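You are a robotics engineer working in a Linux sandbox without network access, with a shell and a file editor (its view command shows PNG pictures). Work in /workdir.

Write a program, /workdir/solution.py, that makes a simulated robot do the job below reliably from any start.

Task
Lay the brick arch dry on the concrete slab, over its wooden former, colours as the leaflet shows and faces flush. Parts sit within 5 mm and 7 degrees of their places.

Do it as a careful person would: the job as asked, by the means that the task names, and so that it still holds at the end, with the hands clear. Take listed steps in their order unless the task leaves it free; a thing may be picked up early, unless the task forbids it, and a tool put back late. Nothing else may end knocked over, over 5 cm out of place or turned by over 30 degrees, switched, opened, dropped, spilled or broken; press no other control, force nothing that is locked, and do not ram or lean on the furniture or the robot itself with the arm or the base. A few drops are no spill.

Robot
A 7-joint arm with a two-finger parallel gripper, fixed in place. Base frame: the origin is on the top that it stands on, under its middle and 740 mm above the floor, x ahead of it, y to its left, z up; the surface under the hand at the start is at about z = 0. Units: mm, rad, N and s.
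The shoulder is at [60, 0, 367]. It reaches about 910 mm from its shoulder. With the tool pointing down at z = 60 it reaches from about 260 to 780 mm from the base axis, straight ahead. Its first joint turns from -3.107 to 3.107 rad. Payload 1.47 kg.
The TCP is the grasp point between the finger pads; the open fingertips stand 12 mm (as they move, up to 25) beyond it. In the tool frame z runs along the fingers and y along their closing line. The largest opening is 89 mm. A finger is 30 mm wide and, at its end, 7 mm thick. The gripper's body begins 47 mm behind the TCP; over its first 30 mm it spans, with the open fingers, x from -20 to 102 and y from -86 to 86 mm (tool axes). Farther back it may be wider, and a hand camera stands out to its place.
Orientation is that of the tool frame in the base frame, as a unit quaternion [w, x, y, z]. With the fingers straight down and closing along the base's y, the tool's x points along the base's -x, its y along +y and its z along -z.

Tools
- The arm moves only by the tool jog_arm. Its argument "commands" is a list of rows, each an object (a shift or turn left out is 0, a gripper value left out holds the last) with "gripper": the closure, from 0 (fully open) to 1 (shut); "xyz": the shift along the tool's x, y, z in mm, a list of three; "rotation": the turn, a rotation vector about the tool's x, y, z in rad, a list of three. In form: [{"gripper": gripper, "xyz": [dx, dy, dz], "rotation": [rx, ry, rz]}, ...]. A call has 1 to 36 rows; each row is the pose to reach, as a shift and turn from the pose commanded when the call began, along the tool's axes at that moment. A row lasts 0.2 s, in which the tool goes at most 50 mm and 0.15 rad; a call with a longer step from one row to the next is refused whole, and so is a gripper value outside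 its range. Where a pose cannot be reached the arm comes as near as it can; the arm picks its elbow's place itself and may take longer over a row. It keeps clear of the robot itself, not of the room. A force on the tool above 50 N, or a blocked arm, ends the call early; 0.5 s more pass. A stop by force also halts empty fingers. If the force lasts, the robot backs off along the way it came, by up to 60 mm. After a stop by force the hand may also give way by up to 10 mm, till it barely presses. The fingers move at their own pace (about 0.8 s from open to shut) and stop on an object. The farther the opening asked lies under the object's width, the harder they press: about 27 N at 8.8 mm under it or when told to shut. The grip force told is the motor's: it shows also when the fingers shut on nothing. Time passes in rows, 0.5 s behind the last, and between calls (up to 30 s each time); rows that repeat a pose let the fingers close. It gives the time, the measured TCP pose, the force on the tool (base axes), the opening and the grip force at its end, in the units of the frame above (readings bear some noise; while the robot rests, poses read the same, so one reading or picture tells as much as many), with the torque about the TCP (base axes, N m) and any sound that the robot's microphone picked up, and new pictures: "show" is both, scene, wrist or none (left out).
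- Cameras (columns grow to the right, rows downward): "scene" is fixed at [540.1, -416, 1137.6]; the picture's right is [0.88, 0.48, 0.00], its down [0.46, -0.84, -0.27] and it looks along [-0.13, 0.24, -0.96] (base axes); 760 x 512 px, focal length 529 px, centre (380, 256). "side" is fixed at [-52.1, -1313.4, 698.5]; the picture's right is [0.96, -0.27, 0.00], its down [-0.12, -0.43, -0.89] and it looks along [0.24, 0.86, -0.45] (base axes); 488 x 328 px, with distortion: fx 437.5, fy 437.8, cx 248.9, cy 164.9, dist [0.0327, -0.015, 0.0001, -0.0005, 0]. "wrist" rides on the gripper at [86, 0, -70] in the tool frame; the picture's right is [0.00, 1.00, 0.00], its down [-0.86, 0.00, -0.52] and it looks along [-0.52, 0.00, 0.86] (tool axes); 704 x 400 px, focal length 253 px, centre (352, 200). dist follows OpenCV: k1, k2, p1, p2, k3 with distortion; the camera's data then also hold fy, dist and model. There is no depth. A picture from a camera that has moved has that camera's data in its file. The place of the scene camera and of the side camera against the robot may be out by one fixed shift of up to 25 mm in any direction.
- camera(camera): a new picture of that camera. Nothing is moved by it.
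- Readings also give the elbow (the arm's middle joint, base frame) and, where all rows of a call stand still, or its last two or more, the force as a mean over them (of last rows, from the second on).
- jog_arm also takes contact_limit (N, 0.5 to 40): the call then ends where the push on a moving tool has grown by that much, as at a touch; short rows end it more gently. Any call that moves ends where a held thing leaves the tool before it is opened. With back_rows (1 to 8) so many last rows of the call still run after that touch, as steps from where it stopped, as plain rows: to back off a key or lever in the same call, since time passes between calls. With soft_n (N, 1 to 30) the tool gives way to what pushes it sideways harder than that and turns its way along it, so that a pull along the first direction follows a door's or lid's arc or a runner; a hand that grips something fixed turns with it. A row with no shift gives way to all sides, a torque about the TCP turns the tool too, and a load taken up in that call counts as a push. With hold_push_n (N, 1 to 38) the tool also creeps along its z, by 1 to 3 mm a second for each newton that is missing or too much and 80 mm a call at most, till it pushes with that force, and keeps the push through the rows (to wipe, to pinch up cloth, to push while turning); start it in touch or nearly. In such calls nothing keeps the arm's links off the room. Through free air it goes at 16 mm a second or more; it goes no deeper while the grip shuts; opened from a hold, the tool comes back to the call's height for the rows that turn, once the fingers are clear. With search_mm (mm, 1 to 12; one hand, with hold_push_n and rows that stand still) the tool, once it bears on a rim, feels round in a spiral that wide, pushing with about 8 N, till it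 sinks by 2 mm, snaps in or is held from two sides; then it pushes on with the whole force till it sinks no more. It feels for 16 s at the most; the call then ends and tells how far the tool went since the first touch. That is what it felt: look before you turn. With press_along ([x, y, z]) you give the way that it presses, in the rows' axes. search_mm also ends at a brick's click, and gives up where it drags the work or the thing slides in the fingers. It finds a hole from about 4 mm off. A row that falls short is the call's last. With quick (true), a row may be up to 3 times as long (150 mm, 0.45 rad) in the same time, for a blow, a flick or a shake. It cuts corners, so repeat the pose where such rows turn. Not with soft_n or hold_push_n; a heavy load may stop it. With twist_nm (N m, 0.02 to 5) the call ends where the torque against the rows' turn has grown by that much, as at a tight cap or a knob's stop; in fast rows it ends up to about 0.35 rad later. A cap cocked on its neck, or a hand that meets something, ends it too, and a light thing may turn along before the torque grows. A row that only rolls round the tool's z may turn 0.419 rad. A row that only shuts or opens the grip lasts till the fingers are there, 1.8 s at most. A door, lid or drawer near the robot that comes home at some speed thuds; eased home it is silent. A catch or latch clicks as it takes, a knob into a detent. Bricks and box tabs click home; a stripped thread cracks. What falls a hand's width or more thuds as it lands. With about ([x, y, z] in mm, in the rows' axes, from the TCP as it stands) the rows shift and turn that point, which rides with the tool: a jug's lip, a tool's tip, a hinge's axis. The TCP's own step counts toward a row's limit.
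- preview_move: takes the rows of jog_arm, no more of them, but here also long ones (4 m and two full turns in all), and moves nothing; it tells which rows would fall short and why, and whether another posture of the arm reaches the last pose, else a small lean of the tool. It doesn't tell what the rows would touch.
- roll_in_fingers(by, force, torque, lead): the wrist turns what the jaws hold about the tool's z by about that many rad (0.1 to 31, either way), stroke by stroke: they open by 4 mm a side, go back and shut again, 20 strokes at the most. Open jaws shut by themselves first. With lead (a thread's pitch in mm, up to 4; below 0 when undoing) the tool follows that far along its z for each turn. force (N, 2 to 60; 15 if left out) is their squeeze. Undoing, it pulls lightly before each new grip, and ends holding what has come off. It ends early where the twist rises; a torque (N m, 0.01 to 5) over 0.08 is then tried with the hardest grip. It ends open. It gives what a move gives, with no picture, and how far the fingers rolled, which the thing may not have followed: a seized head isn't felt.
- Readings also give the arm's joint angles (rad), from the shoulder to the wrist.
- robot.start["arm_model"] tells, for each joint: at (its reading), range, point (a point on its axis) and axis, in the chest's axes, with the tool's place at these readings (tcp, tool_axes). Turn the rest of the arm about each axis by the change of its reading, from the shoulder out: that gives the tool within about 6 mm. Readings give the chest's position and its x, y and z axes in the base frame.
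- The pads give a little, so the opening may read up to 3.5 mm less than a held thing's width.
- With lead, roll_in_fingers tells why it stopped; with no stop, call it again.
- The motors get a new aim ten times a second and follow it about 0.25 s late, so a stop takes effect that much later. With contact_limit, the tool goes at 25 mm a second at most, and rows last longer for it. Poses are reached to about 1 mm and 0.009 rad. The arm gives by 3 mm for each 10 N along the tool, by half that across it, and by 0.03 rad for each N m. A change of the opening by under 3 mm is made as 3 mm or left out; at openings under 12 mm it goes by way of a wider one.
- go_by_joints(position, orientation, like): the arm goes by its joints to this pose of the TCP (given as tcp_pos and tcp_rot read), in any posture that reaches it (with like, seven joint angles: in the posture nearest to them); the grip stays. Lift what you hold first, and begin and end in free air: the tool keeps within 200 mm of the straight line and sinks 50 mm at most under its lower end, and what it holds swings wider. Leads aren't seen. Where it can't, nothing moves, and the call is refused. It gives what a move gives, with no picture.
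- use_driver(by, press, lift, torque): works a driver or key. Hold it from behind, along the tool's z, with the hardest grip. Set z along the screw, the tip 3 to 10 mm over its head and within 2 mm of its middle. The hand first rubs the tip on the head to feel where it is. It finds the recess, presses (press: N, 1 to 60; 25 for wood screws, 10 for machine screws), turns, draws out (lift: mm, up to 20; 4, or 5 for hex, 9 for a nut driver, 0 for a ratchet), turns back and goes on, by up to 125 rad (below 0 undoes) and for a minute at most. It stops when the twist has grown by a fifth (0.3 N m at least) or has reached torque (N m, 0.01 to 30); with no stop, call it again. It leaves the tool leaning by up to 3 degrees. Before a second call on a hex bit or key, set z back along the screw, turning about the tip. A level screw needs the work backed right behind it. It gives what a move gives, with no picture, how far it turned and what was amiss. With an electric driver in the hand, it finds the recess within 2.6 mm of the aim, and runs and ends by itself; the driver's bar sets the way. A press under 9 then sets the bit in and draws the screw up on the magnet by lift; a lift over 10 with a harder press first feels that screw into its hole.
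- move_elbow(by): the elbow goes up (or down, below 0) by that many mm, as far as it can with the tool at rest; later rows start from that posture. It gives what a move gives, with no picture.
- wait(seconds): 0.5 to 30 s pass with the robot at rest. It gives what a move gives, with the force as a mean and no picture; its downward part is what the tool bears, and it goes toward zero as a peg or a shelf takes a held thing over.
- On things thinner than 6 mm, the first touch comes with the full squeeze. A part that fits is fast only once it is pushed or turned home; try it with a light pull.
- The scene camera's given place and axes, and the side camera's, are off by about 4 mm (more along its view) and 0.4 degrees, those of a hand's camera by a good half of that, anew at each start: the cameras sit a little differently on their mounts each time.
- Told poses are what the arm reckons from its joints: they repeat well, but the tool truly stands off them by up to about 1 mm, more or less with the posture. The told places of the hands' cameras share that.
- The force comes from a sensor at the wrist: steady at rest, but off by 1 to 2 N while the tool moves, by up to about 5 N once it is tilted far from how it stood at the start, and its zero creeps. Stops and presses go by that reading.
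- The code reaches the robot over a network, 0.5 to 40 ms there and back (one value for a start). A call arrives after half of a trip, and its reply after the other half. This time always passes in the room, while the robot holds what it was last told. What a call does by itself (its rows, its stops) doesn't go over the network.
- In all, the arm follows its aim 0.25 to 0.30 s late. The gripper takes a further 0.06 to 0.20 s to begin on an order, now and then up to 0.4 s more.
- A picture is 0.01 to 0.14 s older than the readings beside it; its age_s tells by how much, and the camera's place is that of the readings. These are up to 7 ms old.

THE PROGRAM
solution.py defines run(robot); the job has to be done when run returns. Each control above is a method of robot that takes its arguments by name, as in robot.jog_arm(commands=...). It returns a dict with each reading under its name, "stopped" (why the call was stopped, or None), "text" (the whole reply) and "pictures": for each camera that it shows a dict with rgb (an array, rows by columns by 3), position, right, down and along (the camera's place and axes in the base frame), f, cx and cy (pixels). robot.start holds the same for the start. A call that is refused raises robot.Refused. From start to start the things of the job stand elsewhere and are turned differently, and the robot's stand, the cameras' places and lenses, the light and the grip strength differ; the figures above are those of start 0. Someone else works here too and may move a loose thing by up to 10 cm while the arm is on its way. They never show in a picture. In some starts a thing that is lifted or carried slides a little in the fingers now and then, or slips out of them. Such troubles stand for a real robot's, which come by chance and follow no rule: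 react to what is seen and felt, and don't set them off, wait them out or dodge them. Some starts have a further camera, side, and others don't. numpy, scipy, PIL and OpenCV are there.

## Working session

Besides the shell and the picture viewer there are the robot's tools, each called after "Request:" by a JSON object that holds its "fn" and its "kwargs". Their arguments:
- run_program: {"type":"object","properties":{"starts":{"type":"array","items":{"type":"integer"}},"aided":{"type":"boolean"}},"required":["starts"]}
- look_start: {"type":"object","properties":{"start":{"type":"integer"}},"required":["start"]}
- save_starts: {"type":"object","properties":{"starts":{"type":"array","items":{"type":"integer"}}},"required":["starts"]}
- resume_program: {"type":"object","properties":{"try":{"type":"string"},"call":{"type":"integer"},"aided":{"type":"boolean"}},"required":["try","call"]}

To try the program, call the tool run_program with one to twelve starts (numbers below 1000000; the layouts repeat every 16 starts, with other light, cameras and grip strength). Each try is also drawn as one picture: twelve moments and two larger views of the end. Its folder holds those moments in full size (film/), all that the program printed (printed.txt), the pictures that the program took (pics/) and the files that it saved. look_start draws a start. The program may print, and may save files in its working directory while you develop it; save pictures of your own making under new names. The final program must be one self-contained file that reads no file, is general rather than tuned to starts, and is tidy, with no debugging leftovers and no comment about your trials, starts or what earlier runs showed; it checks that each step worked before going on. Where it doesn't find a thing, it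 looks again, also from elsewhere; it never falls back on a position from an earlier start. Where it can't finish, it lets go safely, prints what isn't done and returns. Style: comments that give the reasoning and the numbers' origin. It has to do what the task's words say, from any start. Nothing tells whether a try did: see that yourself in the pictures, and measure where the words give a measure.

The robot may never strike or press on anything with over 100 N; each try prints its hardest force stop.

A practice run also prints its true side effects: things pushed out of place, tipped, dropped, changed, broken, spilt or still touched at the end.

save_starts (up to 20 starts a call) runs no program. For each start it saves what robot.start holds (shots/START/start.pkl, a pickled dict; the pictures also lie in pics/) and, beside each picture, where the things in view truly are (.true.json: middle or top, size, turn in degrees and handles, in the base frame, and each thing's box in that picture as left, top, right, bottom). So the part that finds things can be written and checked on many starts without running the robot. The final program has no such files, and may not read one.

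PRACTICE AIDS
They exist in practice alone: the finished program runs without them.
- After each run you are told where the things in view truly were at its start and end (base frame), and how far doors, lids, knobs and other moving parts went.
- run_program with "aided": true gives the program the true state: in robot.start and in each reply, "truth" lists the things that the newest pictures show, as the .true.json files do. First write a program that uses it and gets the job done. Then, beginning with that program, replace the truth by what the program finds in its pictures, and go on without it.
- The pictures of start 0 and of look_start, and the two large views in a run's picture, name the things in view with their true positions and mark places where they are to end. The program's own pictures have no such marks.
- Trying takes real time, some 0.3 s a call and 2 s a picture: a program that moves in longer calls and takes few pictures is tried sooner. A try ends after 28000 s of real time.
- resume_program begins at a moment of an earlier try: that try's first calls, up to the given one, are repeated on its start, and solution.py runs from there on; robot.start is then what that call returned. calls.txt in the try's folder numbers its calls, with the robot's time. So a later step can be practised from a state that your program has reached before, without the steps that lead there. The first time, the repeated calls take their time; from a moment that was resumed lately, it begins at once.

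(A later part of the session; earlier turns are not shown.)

Request:
{"fn": "run_program", "kwargs": {"starts": [904,905,906,907,908,909,910,911,912,913,914,915]}}

```text
start 904: the program ran to its end; ended at 1001 s after 696 calls; force stops 0; side effects: none; picture: runs/023_start904/film.png
truly, at the start (base frame, mm): wooden former middle [216.0, -206.0, 87.0], turned -92.0 degrees; red straight brick middle [471.0, 183.0, 15.0], turned 99.0 degrees; red straight brick middle [453.0, 332.0, 15.0], turned 78.0 degrees; beige straight brick middle [420.0, 34.0, 15.0], turned 173.0 degrees; beige straight brick middle [506.0, 685.0, 15.0], turned 96.0 degrees; red straight brick middle [452.0, -105.0, 15.0], turned 129.0 degrees; red straight brick middle [210.0, 472.0, 15.0], turned 21.0 degrees; beige wedge brick middle [206.0, 33.0, 20.0], turned 84.0 degrees; beige wedge brick middle [349.0, 489.0, 20.0], turned 54.0 degrees; red wedge brick middle [322.0, -122.0, 20.0], turned 102.0 degrees; red wedge brick middle [373.0, 608.0, 20.0], turned 92.0 degrees; beige wedge brick middle [392.0, 114.0, 33.0], turned 21.0 degrees; beige wedge brick middle [454.0, 502.0, 33.0], turned -123.0 degrees; red wedge brick middle [154.0, 265.0, 33.0], turned 78.0 degrees; red wedge brick middle [412.0, 726.0, 33.0], turned -172.0 degrees; grey keystone middle [213.0, 615.0, 42.0], turned 98.0 degrees
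truly, at the end (base frame, mm): wooden former middle [305.0, 210.0, 109.0], turned 90.0 degrees; red straight brick middle [305.0, 87.0, 37.0], turned -90.0 degrees; red straight brick middle [305.0, 332.0, 37.0], turned -90.0 degrees; beige straight brick middle [305.0, 331.0, 67.0], turned -90.0 degrees; beige straight brick middle [305.0, 88.0, 67.0], turned 90.0 degrees; red straight brick middle [306.0, 88.0, 97.0], turned -90.0 degrees; red straight brick middle [305.0, 331.0, 97.0], turned 90.0 degrees; beige wedge brick middle [305.0, 92.0, 132.0], turned 90.0 degrees; beige wedge brick middle [305.0, 327.0, 132.0], turned 90.0 degrees; red wedge brick middle [306.0, 107.0, 170.0], turned 90.0 degrees; red wedge brick middle [305.0, 313.0, 171.0], turned 90.0 degrees; beige wedge brick middle [306.0, 133.0, 201.0], turned 90.0 degrees; beige wedge brick middle [305.0, 286.0, 202.0], turned -90.0 degrees; red wedge brick middle [306.0, 249.0, 223.0], turned -90.0 degrees; red wedge brick middle [306.0, 168.0, 222.0], turned -90.0 degrees; grey keystone middle [306.0, 208.0, 239.0], turned -90.0 degrees
The red straight brick has slipped out of the fingers.
The beige wedge brick has slipped out of the fingers.
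The beige wedge brick has slipped out of the fingers.
The grey keystone is no longer where it was on the table.
The arch is laid.

start 905: the program ran to its end; ended at 682 s after 504 calls; force stops 0; side effects: none; picture: runs/023_start905/film.png
truly, at the start (base frame, mm): wooden former middle [110.0, -314.0, 87.0], turned 90.0 degrees; red straight brick middle [437.0, 66.0, 15.0], turned -85.0 degrees; red straight brick middle [441.0, 183.0, 15.0], turned -20.0 degrees; beige straight brick middle [442.0, -33.0, 15.0], turned -21.0 degrees; beige straight brick middle [382.0, 435.0, 15.0], turned 54.0 degrees; red straight brick middle [425.0, -164.0, 15.0], turned 128.0 degrees; red straight brick middle [475.0, 426.0, 15.0], turned 3.0 degrees; beige wedge brick middle [340.0, -138.0, 20.0], turned 89.0 degrees; beige wedge brick middle [392.0, 319.0, 20.0], turned 60.0 degrees; red wedge brick middle [210.0, -308.0, 20.0], turned 94.0 degrees; red wedge brick middle [368.0, 541.0, 20.0], turned 97.0 degrees; beige wedge brick middle [517.0, -163.0, 33.0], turned -77.0 degrees; beige wedge brick middle [449.0, 628.0, 33.0], turned -73.0 degrees; red wedge brick middle [229.0, 553.0, 33.0], turned -130.0 degrees; red wedge brick middle [189.0, 353.0, 33.0], turned -36.0 degrees; grey keystone middle [246.0, 458.0, 42.0], turned 151.0 degrees
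truly, at the end (base frame, mm): wooden former middle [305.0, 110.0, 109.0], turned -90.0 degrees; red straight brick middle [305.0, -12.0, 37.0], turned 90.0 degrees; red straight brick middle [304.0, 232.0, 37.0], turned 90.0 degrees; beige straight brick middle [305.0, -12.0, 67.0], turned -90.0 degrees; beige straight brick middle [305.0, 232.0, 67.0], turned 90.0 degrees; red straight brick middle [305.0, -12.0, 97.0], turned -90.0 degrees; red straight brick middle [305.0, 232.0, 97.0], turned 90.0 degrees; beige wedge brick middle [305.0, -8.0, 132.0], turned 90.0 degrees; beige wedge brick middle [305.0, 227.0, 132.0], turned 90.0 degrees; red wedge brick middle [305.0, 8.0, 170.0], turned 90.0 degrees; red wedge brick middle [305.0, 213.0, 171.0], turned 90.0 degrees; beige wedge brick middle [305.0, 187.0, 202.0], turned -90.0 degrees; beige wedge brick middle [305.0, 34.0, 202.0], turned 90.0 degrees; red wedge brick middle [306.0, 151.0, 222.0], turned 90.0 degrees; red wedge brick middle [305.0, 69.0, 222.0], turned 90.0 degrees; grey keystone middle [306.0, 111.0, 239.0], turned -90.0 degrees
The red wedge brick has slipped out of the fingers.
The arch is laid.

start 906: the program ran to its end; ended at 886 s after 609 calls; force stops 0; side effects: none; picture: runs/023_start906/film.png
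truly, at the start (base frame, mm): wooden former middle [84.0, -223.0, 87.0], turned 38.0 degrees; red straight brick middle [395.0, -181.0, 15.0], turned 108.0 degrees; red straight brick middle [357.0, 86.0, 15.0], turned 131.0 degrees; beige straight brick middle [541.0, -123.0, 15.0], turned 127.0 degrees; beige straight brick middle [350.0, -328.0, 15.0], turned 174.0 degrees; red straight brick middle [199.0, -397.0, 15.0], turned 168.0 degrees; red straight brick middle [668.0, -35.0, 15.0], turned -16.0 degrees; beige wedge brick middle [219.0, -279.0, 20.0], turned 32.0 degrees; beige wedge brick middle [489.0, 197.0, 20.0], turned 61.0 degrees; red wedge brick middle [113.0, -351.0, 20.0], turned 65.0 degrees; red wedge brick middle [722.0, 147.0, 20.0], turned 30.0 degrees; beige wedge brick middle [156.0, -505.0, 33.0], turned 162.0 degrees; beige wedge brick middle [794.0, 96.0, 33.0], turned -171.0 degrees; red wedge brick middle [554.0, 99.0, 33.0], turned -158.0 degrees; red wedge brick middle [567.0, 288.0, 33.0], turned 68.0 degrees; grey keystone middle [710.0, 257.0, 42.0], turned -53.0 degrees
truly, at the end (base frame, mm): wooden former middle [365.0, -67.0, 109.0], turned 45.0 degrees; red straight brick middle [279.0, -154.0, 37.0], turned 45.0 degrees; red straight brick middle [451.0, 19.0, 37.0], turned 45.0 degrees; beige straight brick middle [450.0, 19.0, 67.0], turned -135.0 degrees; beige straight brick middle [279.0, -154.0, 67.0], turned -135.0 degrees; red straight brick middle [278.0, -154.0, 97.0], turned -135.0 degrees; red straight brick middle [451.0, 19.0, 97.0], turned 45.0 degrees; beige wedge brick middle [282.0, -151.0, 132.0], turned 45.0 degrees; beige wedge brick middle [448.0, 16.0, 132.0], turned 45.0 degrees; red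 wedge brick middle [438.0, 5.0, 171.0], turned -135.0 degrees; red wedge brick middle [293.0, -140.0, 170.0], turned -135.0 degrees; beige wedge brick middle [311.0, -122.0, 202.0], turned -135.0 degrees; beige wedge brick middle [419.0, -13.0, 202.0], turned -135.0 degrees; red wedge brick middle [394.0, -38.0, 222.0], turned -135.0 degrees; red wedge brick middle [336.0, -97.0, 222.0], turned 45.0 degrees; grey keystone middle [364.0, -68.0, 239.0], turned -135.0 degrees
The red wedge brick has slipped out of the fingers.
The red wedge brick has slipped out of the fingers.
The red wedge brick has slipped out of the fingers.
The beige wedge brick has slipped out of the fingers.
The arch is laid.

start 907: the program ran to its end; ended at 645 s after 476 calls; force stops 0; side effects: none; picture: runs/023_start907/film.png
truly, at the start (base frame, mm): wooden former middle [222.0, -183.0, 87.0], turned -81.0 degrees; red straight brick middle [513.0, 408.0, 15.0], turned 77.0 degrees; red straight brick middle [443.0, 237.0, 15.0], turned 169.0 degrees; beige straight brick middle [494.0, -197.0, 15.0], turned -64.0 degrees; beige straight brick middle [401.0, 366.0, 15.0], turned 179.0 degrees; red straight brick middle [399.0, -67.0, 15.0], turned 15.0 degrees; red straight brick middle [486.0, 535.0, 15.0], turned -135.0 degrees; beige wedge brick middle [308.0, -66.0, 20.0], turned 82.0 degrees; beige wedge brick middle [380.0, 494.0, 20.0], turned 75.0 degrees; red wedge brick middle [351.0, -167.0, 20.0], turned 68.0 degrees; red wedge brick middle [323.0, 630.0, 20.0], turned 56.0 degrees; beige wedge brick middle [518.0, -32.0, 33.0], turned 13.0 degrees; beige wedge brick middle [249.0, 464.0, 33.0], turned 70.0 degrees; red wedge brick middle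 [150.0, 485.0, 33.0], turned 57.0 degrees; red wedge brick middle [205.0, 687.0, 33.0], turned -68.0 degrees; grey keystone middle [153.0, 269.0, 42.0], turned 128.0 degrees
truly, at the end (base frame, mm): wooden former middle [305.0, 210.0, 109.0], turned 90.0 degrees; red straight brick middle [305.0, 89.0, 37.0], turned 90.0 degrees; red straight brick middle [305.0, 331.0, 37.0], turned -90.0 degrees; beige straight brick middle [306.0, 88.0, 67.0], turned 90.0 degrees; beige straight brick middle [305.0, 331.0, 67.0], turned -90.0 degrees; red straight brick middle [306.0, 88.0, 97.0], turned 91.0 degrees; red straight brick middle [305.0, 331.0, 97.0], turned -90.0 degrees; beige wedge brick middle [306.0, 93.0, 132.0], turned 90.0 degrees; beige wedge brick middle [306.0, 327.0, 132.0], turned 90.0 degrees; red wedge brick middle [305.0, 108.0, 170.0], turned 90.0 degrees; red wedge brick middle [306.0, 312.0, 170.0], turned 90.0 degrees; beige wedge brick middle [306.0, 134.0, 202.0], turned 90.0 degrees; beige wedge brick middle [305.0, 286.0, 202.0], turned 90.0 degrees; red wedge brick middle [305.0, 251.0, 223.0], turned 90.0 degrees; red wedge brick middle [306.0, 169.0, 223.0], turned 90.0 degrees; grey keystone middle [305.0, 211.0, 239.0], turned 90.0 degrees
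The arch is laid.

start 908: the program ran to its end; ended at 672 s after 475 calls; force stops 0; side effects: none; picture: runs/023_start908/film.png
truly, at the start (base frame, mm): wooden former middle [163.0, -233.0, 87.0], turned -75.0 degrees; red straight brick middle [485.0, 44.0, 15.0], turned 78.0 degrees; red straight brick middle [469.0, 186.0, 15.0], turned -139.0 degrees; beige straight brick middle [487.0, -88.0, 15.0], turned -95.0 degrees; beige straight brick middle [439.0, 391.0, 15.0], turned 115.0 degrees; red straight brick middle [432.0, -337.0, 15.0], turned -98.0 degrees; red straight brick middle [491.0, 572.0, 15.0], turned -82.0 degrees; beige wedge brick middle [361.0, -177.0, 20.0], turned 101.0 degrees; beige wedge brick middle [268.0, 338.0, 20.0], turned 87.0 degrees; red wedge brick middle [282.0, -288.0, 20.0], turned 63.0 degrees; red wedge brick middle [354.0, 496.0, 20.0], turned 91.0 degrees; beige wedge brick middle [486.0, -195.0, 33.0], turned 40.0 degrees; beige wedge brick middle [331.0, 650.0, 33.0], turned 30.0 degrees; red wedge brick middle [172.0, 512.0, 33.0], turned -166.0 degrees; red wedge brick middle [202.0, 651.0, 33.0], turned -123.0 degrees; grey keystone middle [186.0, 379.0, 42.0], turned -27.0 degrees
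truly, at the end (base frame, mm): wooden former middle [305.0, 110.0, 109.0], turned 90.0 degrees; red straight brick middle [306.0, -11.0, 37.0], turned 90.0 degrees; red straight brick middle [305.0, 231.0, 37.0], turned -90.0 degrees; beige straight brick middle [305.0, -11.0, 67.0], turned 90.0 degrees; beige straight brick middle [305.0, 232.0, 67.0], turned -90.0 degrees; red straight brick middle [305.0, -11.0, 97.0], turned -90.0 degrees; red straight brick middle [305.0, 232.0, 97.0], turned 90.0 degrees; beige wedge brick middle [305.0, 228.0, 132.0], turned -90.0 degrees; beige wedge brick middle [306.0, 34.0, 202.0], turned -90.0 degrees; red wedge brick middle [306.0, 8.0, 170.0], turned 90.0 degrees; red wedge brick middle [305.0, 213.0, 170.0], turned 90.0 degrees; beige wedge brick middle [305.0, -8.0, 132.0], turned -90.0 degrees; beige wedge brick middle [305.0, 187.0, 202.0], turned 90.0 degrees; red wedge brick middle [304.0, 152.0, 222.0], turned -90.0 degrees; red wedge brick middle [305.0, 69.0, 222.0], turned 90.0 degrees; grey keystone middle [306.0, 109.0, 239.0], turned -90.0 degrees
The arch is laid.

start 909: the program ran to its end; ended at 731 s after 513 calls; force stops 0; side effects: none; picture: runs/023_start909/film.png
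truly, at the start (base frame, mm): wooden former middle [390.0, -156.0, 87.0], turned -139.0 degrees; red straight brick middle [514.0, -156.0, 15.0], turned 127.0 degrees; red straight brick middle [412.0, 162.0, 15.0], turned 94.0 degrees; beige straight brick middle [448.0, -244.0, 15.0], turned 176.0 degrees; beige straight brick middle [613.0, -31.0, 15.0], turned 88.0 degrees; red straight brick middle [101.0, -417.0, 15.0], turned 127.0 degrees; red straight brick middle [762.0, 407.0, 15.0], turned -73.0 degrees; beige wedge brick middle [210.0, -113.0, 20.0], turned 69.0 degrees; beige wedge brick middle [641.0, 95.0, 20.0], turned 66.0 degrees; red wedge brick middle [146.0, -263.0, 20.0], turned 61.0 degrees; red wedge brick middle [705.0, 331.0, 20.0], turned 43.0 degrees; beige wedge brick middle [307.0, -340.0, 33.0], turned 79.0 degrees; beige wedge brick middle [503.0, 210.0, 33.0], turned 89.0 degrees; red wedge brick middle [533.0, 310.0, 33.0], turned 118.0 degrees; red wedge brick middle [670.0, 212.0, 33.0], turned -80.0 degrees; grey keystone middle [775.0, 199.0, 42.0], turned -136.0 degrees
truly, at the end (base frame, mm): wooden former middle [435.0, 3.0, 109.0], turned 45.0 degrees; red straight brick middle [350.0, -82.0, 37.0], turned 45.0 degrees; red straight brick middle [350.0, -82.0, 97.0], turned -135.0 degrees; beige straight brick middle [349.0, -82.0, 67.0], turned -135.0 degrees; beige straight brick middle [520.0, 90.0, 67.0], turned 45.0 degrees; red straight brick middle [520.0, 89.0, 37.0], turned -136.0 degrees; red straight brick middle [520.0, 90.0, 97.0], turned -135.0 degrees; beige wedge brick middle [517.0, 85.0, 132.0], turned -135.0 degrees; beige wedge brick middle [353.0, -81.0, 132.0], turned -135.0 degrees; red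 wedge brick middle [363.0, -70.0, 170.0], turned 45.0 degrees; red wedge brick middle [507.0, 76.0, 171.0], turned 45.0 degrees; beige wedge brick middle [489.0, 57.0, 202.0], turned 45.0 degrees; beige wedge brick middle [381.0, -51.0, 202.0], turned 45.0 degrees; red wedge brick middle [463.0, 33.0, 223.0], turned -135.0 degrees; red wedge brick middle [406.0, -27.0, 222.0], turned -135.0 degrees; grey keystone middle [435.0, 2.0, 239.0], turned -135.0 degrees
The red straight brick has slipped out of the fingers.
The arch is laid.

start 910: the program ran to its end; ended at 727 s after 524 calls; force stops 0; side effects: none; picture: runs/023_start910/film.png
truly, at the start (base frame, mm): wooden former middle [411.0, -91.0, 87.0], turned -89.0 degrees; red straight brick middle [491.0, 260.0, 15.0], turned 152.0 degrees; red straight brick middle [164.0, 251.0, 15.0], turned 170.0 degrees; beige straight brick middle [401.0, 96.0, 15.0], turned 98.0 degrees; beige straight brick middle [490.0, 140.0, 15.0], turned -63.0 degrees; red straight brick middle [463.0, -287.0, 15.0], turned 62.0 degrees; red straight brick middle [474.0, 370.0, 15.0], turned -19.0 degrees; beige wedge brick middle [263.0, -17.0, 20.0], turned 59.0 degrees; beige wedge brick middle [383.0, 433.0, 20.0], turned 73.0 degrees; red wedge brick middle [234.0, -209.0, 20.0], turned 58.0 degrees; red wedge brick middle [406.0, 618.0, 20.0], turned 89.0 degrees; beige wedge brick middle [500.0, -113.0, 33.0], turned 111.0 degrees; beige wedge brick middle [476.0, 502.0, 33.0], turned 30.0 degrees; red wedge brick middle [138.0, 344.0, 33.0], turned 21.0 degrees; red wedge brick middle [276.0, 496.0, 33.0], turned 102.0 degrees; grey keystone middle [168.0, 713.0, 42.0], turned 143.0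 degrees
truly, at the end (base frame, mm): wooden former middle [306.0, 210.0, 109.0], turned -90.0 degrees; red straight brick middle [305.0, 90.0, 37.0], turned 90.0 degrees; red straight brick middle [305.0, 89.0, 97.0], turned 90.0 degrees; beige straight brick middle [305.0, 90.0, 67.0], turned -90.0 degrees; beige straight brick middle [305.0, 332.0, 67.0], turned 90.0 degrees; red straight brick middle [305.0, 332.0, 97.0], turned -90.0 degrees; red straight brick middle [305.0, 332.0, 37.0], turned 90.0 degrees; beige wedge brick middle [305.0, 93.0, 132.0], turned 90.0 degrees; beige wedge brick middle [305.0, 328.0, 132.0], turned 90.0 degrees; red wedge brick middle [306.0, 107.0, 171.0], turned 90.0 degrees; red wedge brick middle [306.0, 313.0, 170.0], turned 90.0 degrees; beige wedge brick middle [305.0, 134.0, 202.0], turned -90.0 degrees; beige wedge brick middle [305.0, 286.0, 202.0], turned 90.0 degrees; red wedge brick middle [305.0, 251.0, 222.0], turned 90.0 degrees; red wedge brick middle [307.0, 169.0, 223.0], turned 90.0 degrees; grey keystone middle [306.0, 212.0, 239.0], turned 90.0 degrees
The beige straight brick has slipped out of the fingers.
The red straight brick has slipped out of the fingers.
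The arch is laid.

start 911: the program ran to its end; ended at 807 s after 574 calls; force stops 0; side effects: none; picture: runs/023_start911/film.png
truly, at the start (base frame, mm): wooden former middle [150.0, -479.0, 87.0], turned 26.0 degrees; red straight brick middle [405.0, -174.0, 15.0], turned -78.0 degrees; red straight brick middle [528.0, -161.0, 15.0], turned -82.0 degrees; beige straight brick middle [310.0, -303.0, 15.0], turned -56.0 degrees; beige straight brick middle [611.0, -32.0, 15.0], turned -2.0 degrees; red straight brick middle [273.0, -391.0, 15.0], turned 28.0 degrees; red straight brick middle [664.0, 58.0, 15.0], turned -47.0 degrees; beige wedge brick middle [136.0, -236.0, 20.0], turned 74.0 degrees; beige wedge brick middle [571.0, 128.0, 20.0], turned 27.0 degrees; red wedge brick middle [118.0, -369.0, 20.0], turned 45.0 degrees; red wedge brick middle [714.0, 170.0, 20.0], turned 73.0 degrees; beige wedge brick middle [-57.0, -287.0, 33.0], turned -75.0 degrees; beige wedge brick middle [716.0, -14.0, 33.0], turned -41.0 degrees; red wedge brick middle [474.0, 233.0, 33.0], turned -98.0 degrees; red wedge brick middle [804.0, 145.0, 33.0], turned 47.0 degrees; grey keystone middle [616.0, 270.0, 42.0], turned 10.0 degrees
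truly, at the end (base frame, mm): wooden former middle [365.0, -67.0, 109.0], turned -135.0 degrees; red straight brick middle [277.0, -154.0, 37.0], turned -135.0 degrees; red straight brick middle [452.0, 18.0, 37.0], turned 45.0 degrees; beige straight brick middle [279.0, -153.0, 67.0], turned -135.0 degrees; beige straight brick middle [450.0, 19.0, 67.0], turned 45.0 degrees; red straight brick middle [278.0, -153.0, 97.0], turned -135.0 degrees; red straight brick middle [451.0, 18.0, 97.0], turned 45.0 degrees; beige wedge brick middle [282.0, -150.0, 132.0], turned 45.0 degrees; beige wedge brick middle [448.0, 16.0, 132.0], turned 45.0 degrees; red wedge brick middle [395.0, -38.0, 222.0], turned -135.0 degrees; red wedge brick middle [336.0, -96.0, 222.0], turned -135.0 degrees; beige wedge brick middle [311.0, -121.0, 202.0], turned 45.0 degrees; beige wedge brick middle [420.0, -14.0, 202.0], turned 45.0 degrees; red wedge brick middle [292.0, -140.0, 170.0], turned -135.0 degrees; red wedge brick middle [438.0, 5.0, 170.0], turned 45.0 degrees; grey keystone middle [366.0, -66.0, 239.0], turned 45.0 degrees
The red straight brick has slipped out of the fingers.
The red wedge brick has slipped out of the fingers.
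The red wedge brick has slipped out of the fingers.
The arch is laid.

start 912: the program ran to its end; ended at 941 s after 678 calls; force stops 0; side effects: none; picture: runs/023_start912/film.png
truly, at the start (base frame, mm): wooden former middle [22.0, -223.0, 87.0], turned 28.0 degrees; red straight brick middle [421.0, -181.0, 15.0], turned 173.0 degrees; red straight brick middle [549.0, -134.0, 15.0], turned -86.0 degrees; beige straight brick middle [252.0, -405.0, 15.0], turned -64.0 degrees; beige straight brick middle [625.0, -41.0, 15.0], turned 117.0 degrees; red straight brick middle [145.0, -539.0, 15.0], turned 143.0 degrees; red straight brick middle [689.0, 100.0, 15.0], turned 25.0 degrees; beige wedge brick middle [286.0, -284.0, 20.0], turned 14.0 degrees; beige wedge brick middle [585.0, 115.0, 20.0], turned 42.0 degrees; red wedge brick middle [171.0, -319.0, 20.0], turned 50.0 degrees; red wedge brick middle [644.0, 210.0, 20.0], turned 34.0 degrees; beige wedge brick middle [-45.0, -370.0, 33.0], turned -78.0 degrees; beige wedge brick middle [586.0, 306.0, 33.0], turned 108.0 degrees; red wedge brick middle [339.0, 93.0, 33.0], turned 160.0 degrees; red wedge brick middle [408.0, 173.0, 33.0], turned -48.0 degrees; grey keystone middle [512.0, 153.0, 42.0], turned 148.0 degrees
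truly, at the end (base frame, mm): wooden former middle [364.0, -67.0, 109.0], turned -135.0 degrees; red straight brick middle [278.0, -153.0, 37.0], turned 45.0 degrees; red straight brick middle [450.0, 19.0, 37.0], turned 45.0 degrees; beige straight brick middle [279.0, -153.0, 67.0], turned -135.0 degrees; beige straight brick middle [451.0, 18.0, 67.0], turned -135.0 degrees; red straight brick middle [278.0, -153.0, 97.0], turned 45.0 degrees; red straight brick middle [450.0, 19.0, 97.0], turned 45.0 degrees; beige wedge brick middle [282.0, -150.0, 132.0], turned 45.0 degrees; beige wedge brick middle [448.0, 16.0, 132.0], turned 45.0 degrees; red wedge brick middle [292.0, -140.0, 171.0], turned 45.0 degrees; red wedge brick middle [394.0, -39.0, 222.0], turned -135.0 degrees; beige wedge brick middle [310.0, -121.0, 202.0], turned -135.0 degrees; beige wedge brick middle [419.0, -13.0, 202.0], turned -135.0 degrees; red wedge brick middle [437.0, 5.0, 170.0], turned -135.0 degrees; red wedge brick middle [336.0, -96.0, 223.0], turned 45.0 degrees; grey keystone middle [365.0, -67.0, 239.0], turned 45.0 degrees
The wooden former has touched something short of its seat.
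The red wedge brick has slipped out of the fingers.
The red wedge brick has slipped out of the fingers.
The red wedge brick has slipped out of the fingers.
The arch is laid.

start 913: the program ran to its end; ended at 613 s after 422 calls; force stops 0; side effects: none; picture: runs/023_start913/film.png
truly, at the start (base frame, mm): wooden former middle [197.0, -271.0, 87.0], turned 84.0 degrees; red straight brick middle [510.0, 138.0, 15.0], turned -74.0 degrees; red straight brick middle [419.0, 160.0, 15.0], turned -62.0 degrees; beige straight brick middle [458.0, 23.0, 15.0], turned 64.0 degrees; beige straight brick middle [477.0, 393.0, 15.0], turned -82.0 degrees; red straight brick middle [462.0, -167.0, 15.0], turned -68.0 degrees; red straight brick middle [438.0, 256.0, 15.0], turned -33.0 degrees; beige wedge brick middle [315.0, -133.0, 20.0], turned 85.0 degrees; beige wedge brick middle [299.0, 403.0, 20.0], turned 73.0 degrees; red wedge brick middle [302.0, -262.0, 20.0], turned 106.0 degrees; red wedge brick middle [297.0, 510.0, 20.0], turned 57.0 degrees; beige wedge brick middle [476.0, -291.0, 33.0], turned -60.0 degrees; beige wedge brick middle [393.0, 477.0, 33.0], turned 148.0 degrees; red wedge brick middle [197.0, 511.0, 33.0], turned 25.0 degrees; red wedge brick middle [177.0, 424.0, 33.0], turned 84.0 degrees; grey keystone middle [170.0, 337.0, 42.0], turned 73.0 degrees
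truly, at the end (base frame, mm): wooden former middle [305.0, 109.0, 109.0], turned 90.0 degrees; red straight brick middle [306.0, 232.0, 97.0], turned 90.0 degrees; red straight brick middle [306.0, -12.0, 37.0], turned -90.0 degrees; beige straight brick middle [305.0, -11.0, 67.0], turned 90.0 degrees; beige straight brick middle [306.0, 231.0, 67.0], turned -90.0 degrees; red straight brick middle [305.0, -12.0, 97.0], turned -90.0 degrees; red straight brick middle [306.0, 232.0, 37.0], turned -90.0 degrees; beige wedge brick middle [306.0, -7.0, 132.0], turned 90.0 degrees; beige wedge brick middle [306.0, 228.0, 132.0], turned 90.0 degrees; red wedge brick middle [306.0, 213.0, 170.0], turned -90.0 degrees; red wedge brick middle [306.0, 7.0, 171.0], turned -90.0 degrees; beige wedge brick middle [419.0, -272.0, 20.0], turned -38.0 degrees; beige wedge brick middle [306.0, 186.0, 201.0], turned -90.0 degrees; red wedge brick middle [197.0, 511.0, 33.0], turned 25.0 degrees; red wedge brick middle [177.0, 424.0, 33.0], turned 84.0 degrees; grey keystone middle [170.0, 337.0, 42.0], turned 73.0 degrees
Stopped: there is no way to bring a beige wedge brick.
Not laid: beige wedge brick, red wedge brick, red wedge brick, grey keystone

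start 914: the program ran to its end; ended at 786 s after 559 calls; force stops 0; side effects: none; picture: runs/023_start914/film.png
truly, at the start (base frame, mm): wooden former middle [75.0, -212.0, 87.0], turned -24.0 degrees; red straight brick middle [490.0, 121.0, 15.0], turned -125.0 degrees; red straight brick middle [487.0, 217.0, 15.0], turned -83.0 degrees; beige straight brick middle [491.0, 18.0, 15.0], turned 9.0 degrees; beige straight brick middle [449.0, 325.0, 15.0], turned 105.0 degrees; red straight brick middle [410.0, -100.0, 15.0], turned 153.0 degrees; red straight brick middle [423.0, 420.0, 15.0], turned 108.0 degrees; beige wedge brick middle [220.0, -115.0, 20.0], turned 79.0 degrees; beige wedge brick middle [272.0, 406.0, 20.0], turned 110.0 degrees; red wedge brick middle [320.0, -173.0, 20.0], turned 76.0 degrees; red wedge brick middle [269.0, 534.0, 20.0], turned 58.0 degrees; beige wedge brick middle [402.0, -215.0, 33.0], turned 90.0 degrees; beige wedge brick middle [392.0, 228.0, 33.0], turned -23.0 degrees; red wedge brick middle [177.0, 350.0, 33.0], turned -165.0 degrees; red wedge brick middle [268.0, 714.0, 33.0], turned -152.0 degrees; grey keystone middle [440.0, 601.0, 42.0], turned 54.0 degrees
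truly, at the end (base frame, mm): wooden former middle [305.0, 160.0, 109.0], turned 90.0 degrees; red straight brick middle [305.0, 39.0, 37.0], turned -90.0 degrees; red straight brick middle [305.0, 282.0, 37.0], turned 90.0 degrees; beige straight brick middle [305.0, 38.0, 67.0], turned -90.0 degrees; beige straight brick middle [306.0, 281.0, 67.0], turned 90.0 degrees; red straight brick middle [305.0, 38.0, 97.0], turned 90.0 degrees; red straight brick middle [305.0, 281.0, 97.0], turned -90.0 degrees; beige wedge brick middle [305.0, 83.0, 201.0], turned 90.0 degrees; beige wedge brick middle [305.0, 276.0, 132.0], turned 90.0 degrees; red wedge brick middle [305.0, 118.0, 222.0], turned 90.0 degrees; red wedge brick middle [305.0, 262.0, 171.0], turned 90.0 degrees; beige wedge brick middle [305.0, 236.0, 202.0], turned -90.0 degrees; beige wedge brick middle [305.0, 43.0, 132.0], turned 91.0 degrees; red wedge brick middle [304.0, 56.0, 171.0], turned 90.0 degrees; red wedge brick middle [305.0, 200.0, 223.0], turned -90.0 degrees; grey keystone middle [306.0, 159.0, 239.0], turned -90.0 degrees
A grasp has come to nothing.
The red straight brick is no longer where it was on the table.
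The grey keystone is no longer where it was on the table.
The arch is laid.

start 915: the program ran to its end; ended at 826 s after 578 calls; force stops 0; side effects: none; picture: runs/023_start915/film.png
truly, at the start (base frame, mm): wooden former middle [163.0, -195.0, 87.0], turned 40.0 degrees; red straight brick middle [445.0, -152.0, 15.0], turned -48.0 degrees; red straight brick middle [509.0, -49.0, 15.0], turned -141.0 degrees; beige straight brick middle [433.0, -270.0, 15.0], turned 156.0 degrees; beige straight brick middle [650.0, 54.0, 15.0], turned 151.0 degrees; red straight brick middle [298.0, -279.0, 15.0], turned -135.0 degrees; red straight brick middle [615.0, -103.0, 15.0], turned 47.0 degrees; beige wedge brick middle [258.0, -204.0, 20.0], turned 43.0 degrees; beige wedge brick middle [564.0, 215.0, 20.0], turned 78.0 degrees; red wedge brick middle [201.0, -329.0, 20.0], turned 30.0 degrees; red wedge brick middle [674.0, 260.0, 20.0], turned 37.0 degrees; beige wedge brick middle [280.0, -409.0, 33.0], turned -19.0 degrees; beige wedge brick middle [797.0, 203.0, 33.0], turned 48.0 degrees; red wedge brick middle [330.0, 119.0, 33.0], turned -55.0 degrees; red wedge brick middle [384.0, 195.0, 33.0], turned 142.0 degrees; grey keystone middle [793.0, 87.0, 42.0], turned -114.0 degrees
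truly, at the end (base frame, mm): wooden former middle [435.0, 4.0, 109.0], turned -135.0 degrees; red straight brick middle [352.0, -81.0, 37.0], turned -135.0 degrees; red straight brick middle [350.0, -82.0, 97.0], turned 45.0 degrees; beige straight brick middle [350.0, -81.0, 67.0], turned 45.0 degrees; beige straight brick middle [522.0, 89.0, 67.0], turned -135.0 degrees; red straight brick middle [521.0, 89.0, 97.0], turned -135.0 degrees; red straight brick middle [521.0, 89.0, 37.0], turned -135.0 degrees; beige wedge brick middle [354.0, -79.0, 132.0], turned 44.0 degrees; beige wedge brick middle [519.0, 86.0, 132.0], turned 45.0 degrees; red wedge brick middle [363.0, -69.0, 171.0], turned 45.0 degrees; red wedge brick middle [508.0, 76.0, 170.0], turned 45.0 degrees; beige wedge brick middle [382.0, -51.0, 202.0], turned -135.0 degrees; beige wedge brick middle [490.0, 57.0, 202.0], turned 45.0 degrees; red wedge brick middle [465.0, 32.0, 222.0], turned -135.0 degrees; red wedge brick middle [408.0, -25.0, 223.0], turned -135.0 degrees; grey keystone middle [437.0, 3.0, 239.0], turned -135.0 degrees
The red straight brick has slipped out of the fingers.
The grey keystone is no longer where it was on the table.
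The arch is laid.
```

View /workdir/runs/023_start913/film.png

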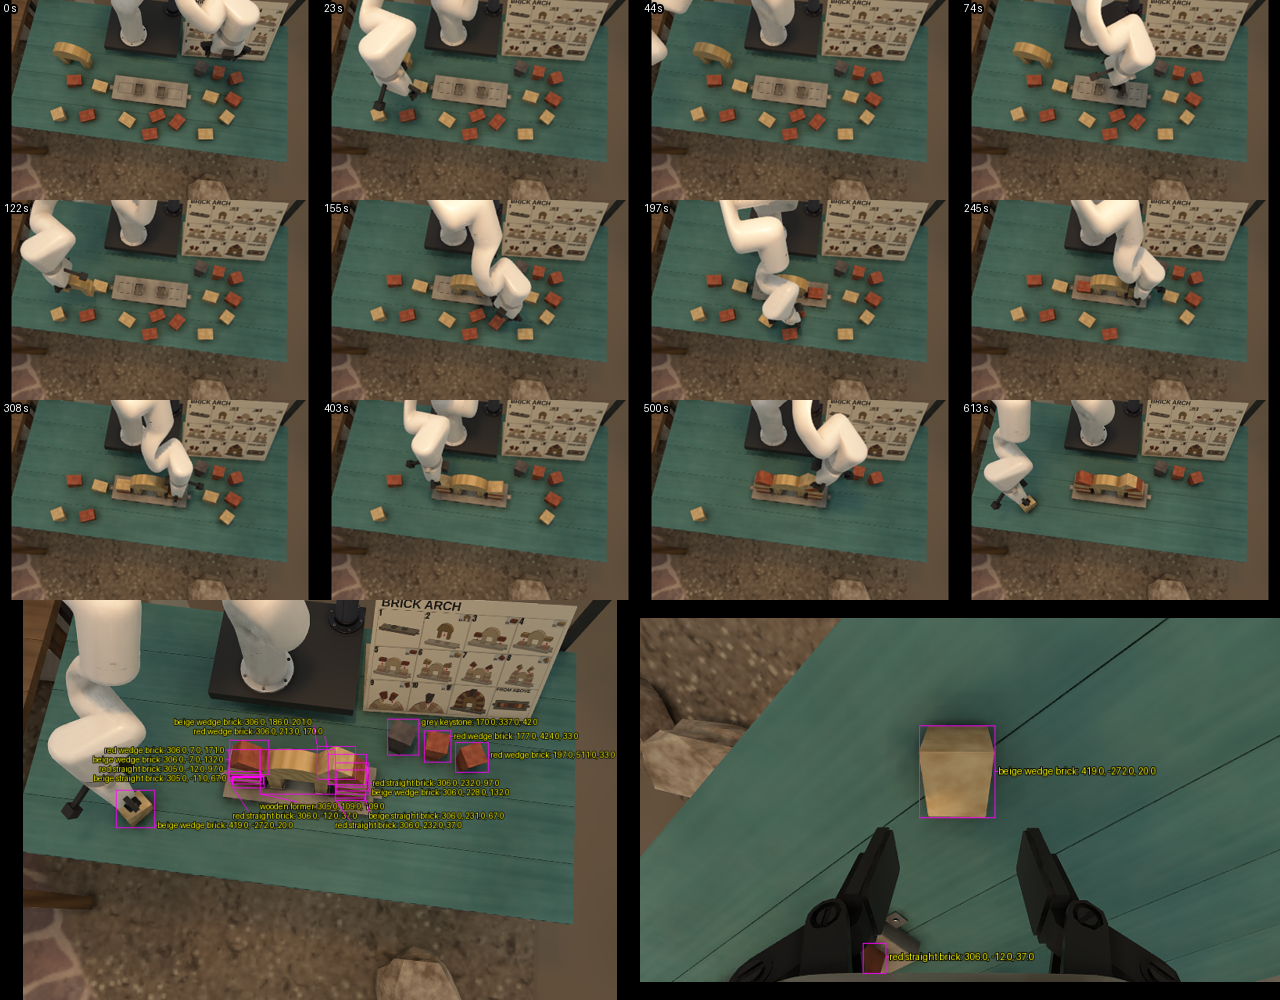

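```bash
cd /workdir; ls runs/023_start913 runs/023_start913/pics | head -20; tail -60 runs/023_start913/calls.txt | cut -c1-220; cat dev/pics.py; cat dev/devhead.py
```

```text
runs/023_start913:
calls.txt
film
film.png
pics
printed.txt
solution.py

runs/023_start913/pics:
000_scene.json
000_scene.png
000_side.json
000_side.png
000_wrist.json
000_wrist.png
008_wrist.json
008_wrist.png
012_wrist.json
012_wrist.png
017_wrist.json
362 521.6 s go_by_joints
363 521.7 s preview_move
364 521.7 s camera
365 525.2 s jog_arm
366 525.2 s camera
367 527.0 s jog_arm
368 527.1 s camera
369 529.7 s jog_arm
370 531.1 s jog_arm
371 532.7 s go_by_joints
372 532.7 s preview_move
373 532.8 s camera
374 532.9 s camera
375 534.7 s go_by_joints
376 542.6 s jog_arm
377 544.5 s jog_arm
378 545.8 s go_by_joints
379 547.1 s go_by_joints
380 547.2 s preview_move
381 547.2 s camera
382 551.3 s jog_arm
383 553.0 s jog_arm
384 557.8 s jog_arm
385 559.0 s jog_arm
386 561.2 s jog_arm
387 561.3 s camera
388 563.2 s jog_arm
389 564.7 s jog_arm
390 565.7 s jog_arm
391 568.0 s go_by_joints
392 570.3 s go_by_joints
393 570.3 s preview_move
394 571.3 s jog_arm
395 571.4 s camera
396 572.4 s jog_arm
397 575.8 s jog_arm
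398 577.0 s jog_arm
399 579.1 s jog_arm
400 580.5 s jog_arm
401 582.3 s go_by_joints
402 584.1 s go_by_joints
403 584.1 s preview_move
404 584.2 s camera
405 589.2 s jog_arm
406 589.3 s camera
407 592.0 s jog_arm
408 593.6 s jog_arm
409 594.6 s go_by_joints
410 594.6 s preview_move
411 594.6 s camera
412 595.2 s camera
413 597.9 s go_by_joints
414 597.9 s preview_move
415 597.9 s camera
416 602.3 s jog_arm
417 604.0 s jog_arm
418 610.0 s jog_arm
419 611.2 s jog_arm
420 613.4 s jog_arm
421 613.5 s camera
# pics.py run cols scale t0-t1 ...: montage of the wrist pictures taken in these spans of robot time -> v/a.png
import sys,glob,cv2,numpy as np,os
def listing(run):
    ts=[float(l.split()[1]) for l in open(run+'/calls.txt') if l.split()[-1]=='camera']
    fs=sorted(glob.glob(run+'/pics/*_wrist.png'),key=lambda f:int(os.path.basename(f).split('_')[0]))[1:]
    return list(zip(ts,fs))
if __name__=='__main__':
    run='/workdir/runs/'+sys.argv[1]; cols=int(sys.argv[2]); sc=float(sys.argv[3]); ims=[]
    for t,f in listing(run):
        if any(float(a.split('-')[0])<=t<=float(a.split('-')[1]) for a in sys.argv[4:]):
            im=cv2.resize(cv2.imread(f),None,fx=sc,fy=sc,interpolation=cv2.INTER_AREA if sc<1 else cv2.INTER_CUBIC)
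            cv2.putText(im,f'{t} {os.path.basename(f)[:-10]}',(4,14),0,.5,(0,255,255)); ims.append(im)
    ims+=[ims[0]*0]*(-len(ims)%cols)
    cv2.imwrite('/workdir/v/a.png',np.vstack([np.hstack(ims[k:k+cols]) for k in range(0,len(ims),cols)]))

DEBUG = False
import time as _time
np.set_printoptions(precision=2, suppress=True, linewidth=200, legacy='1.25')
def log(*a):
    with open('log.txt', 'a') as f:
        print(*[round(x, 2) if isinstance(x, float) else x for x in a], file=f)
T0 = _time.time()
def dump(site, name):
    import pickle
    if site.table is not None:
        pickle.dump((site.table, [([STRAIGHT, WEDGE, KEYSTONE, FORMER, SLAB, LEAFLET].index(k.kind), k.colour, k.T) for k in site.visible[2:]]), open(name, 'wb'))
```

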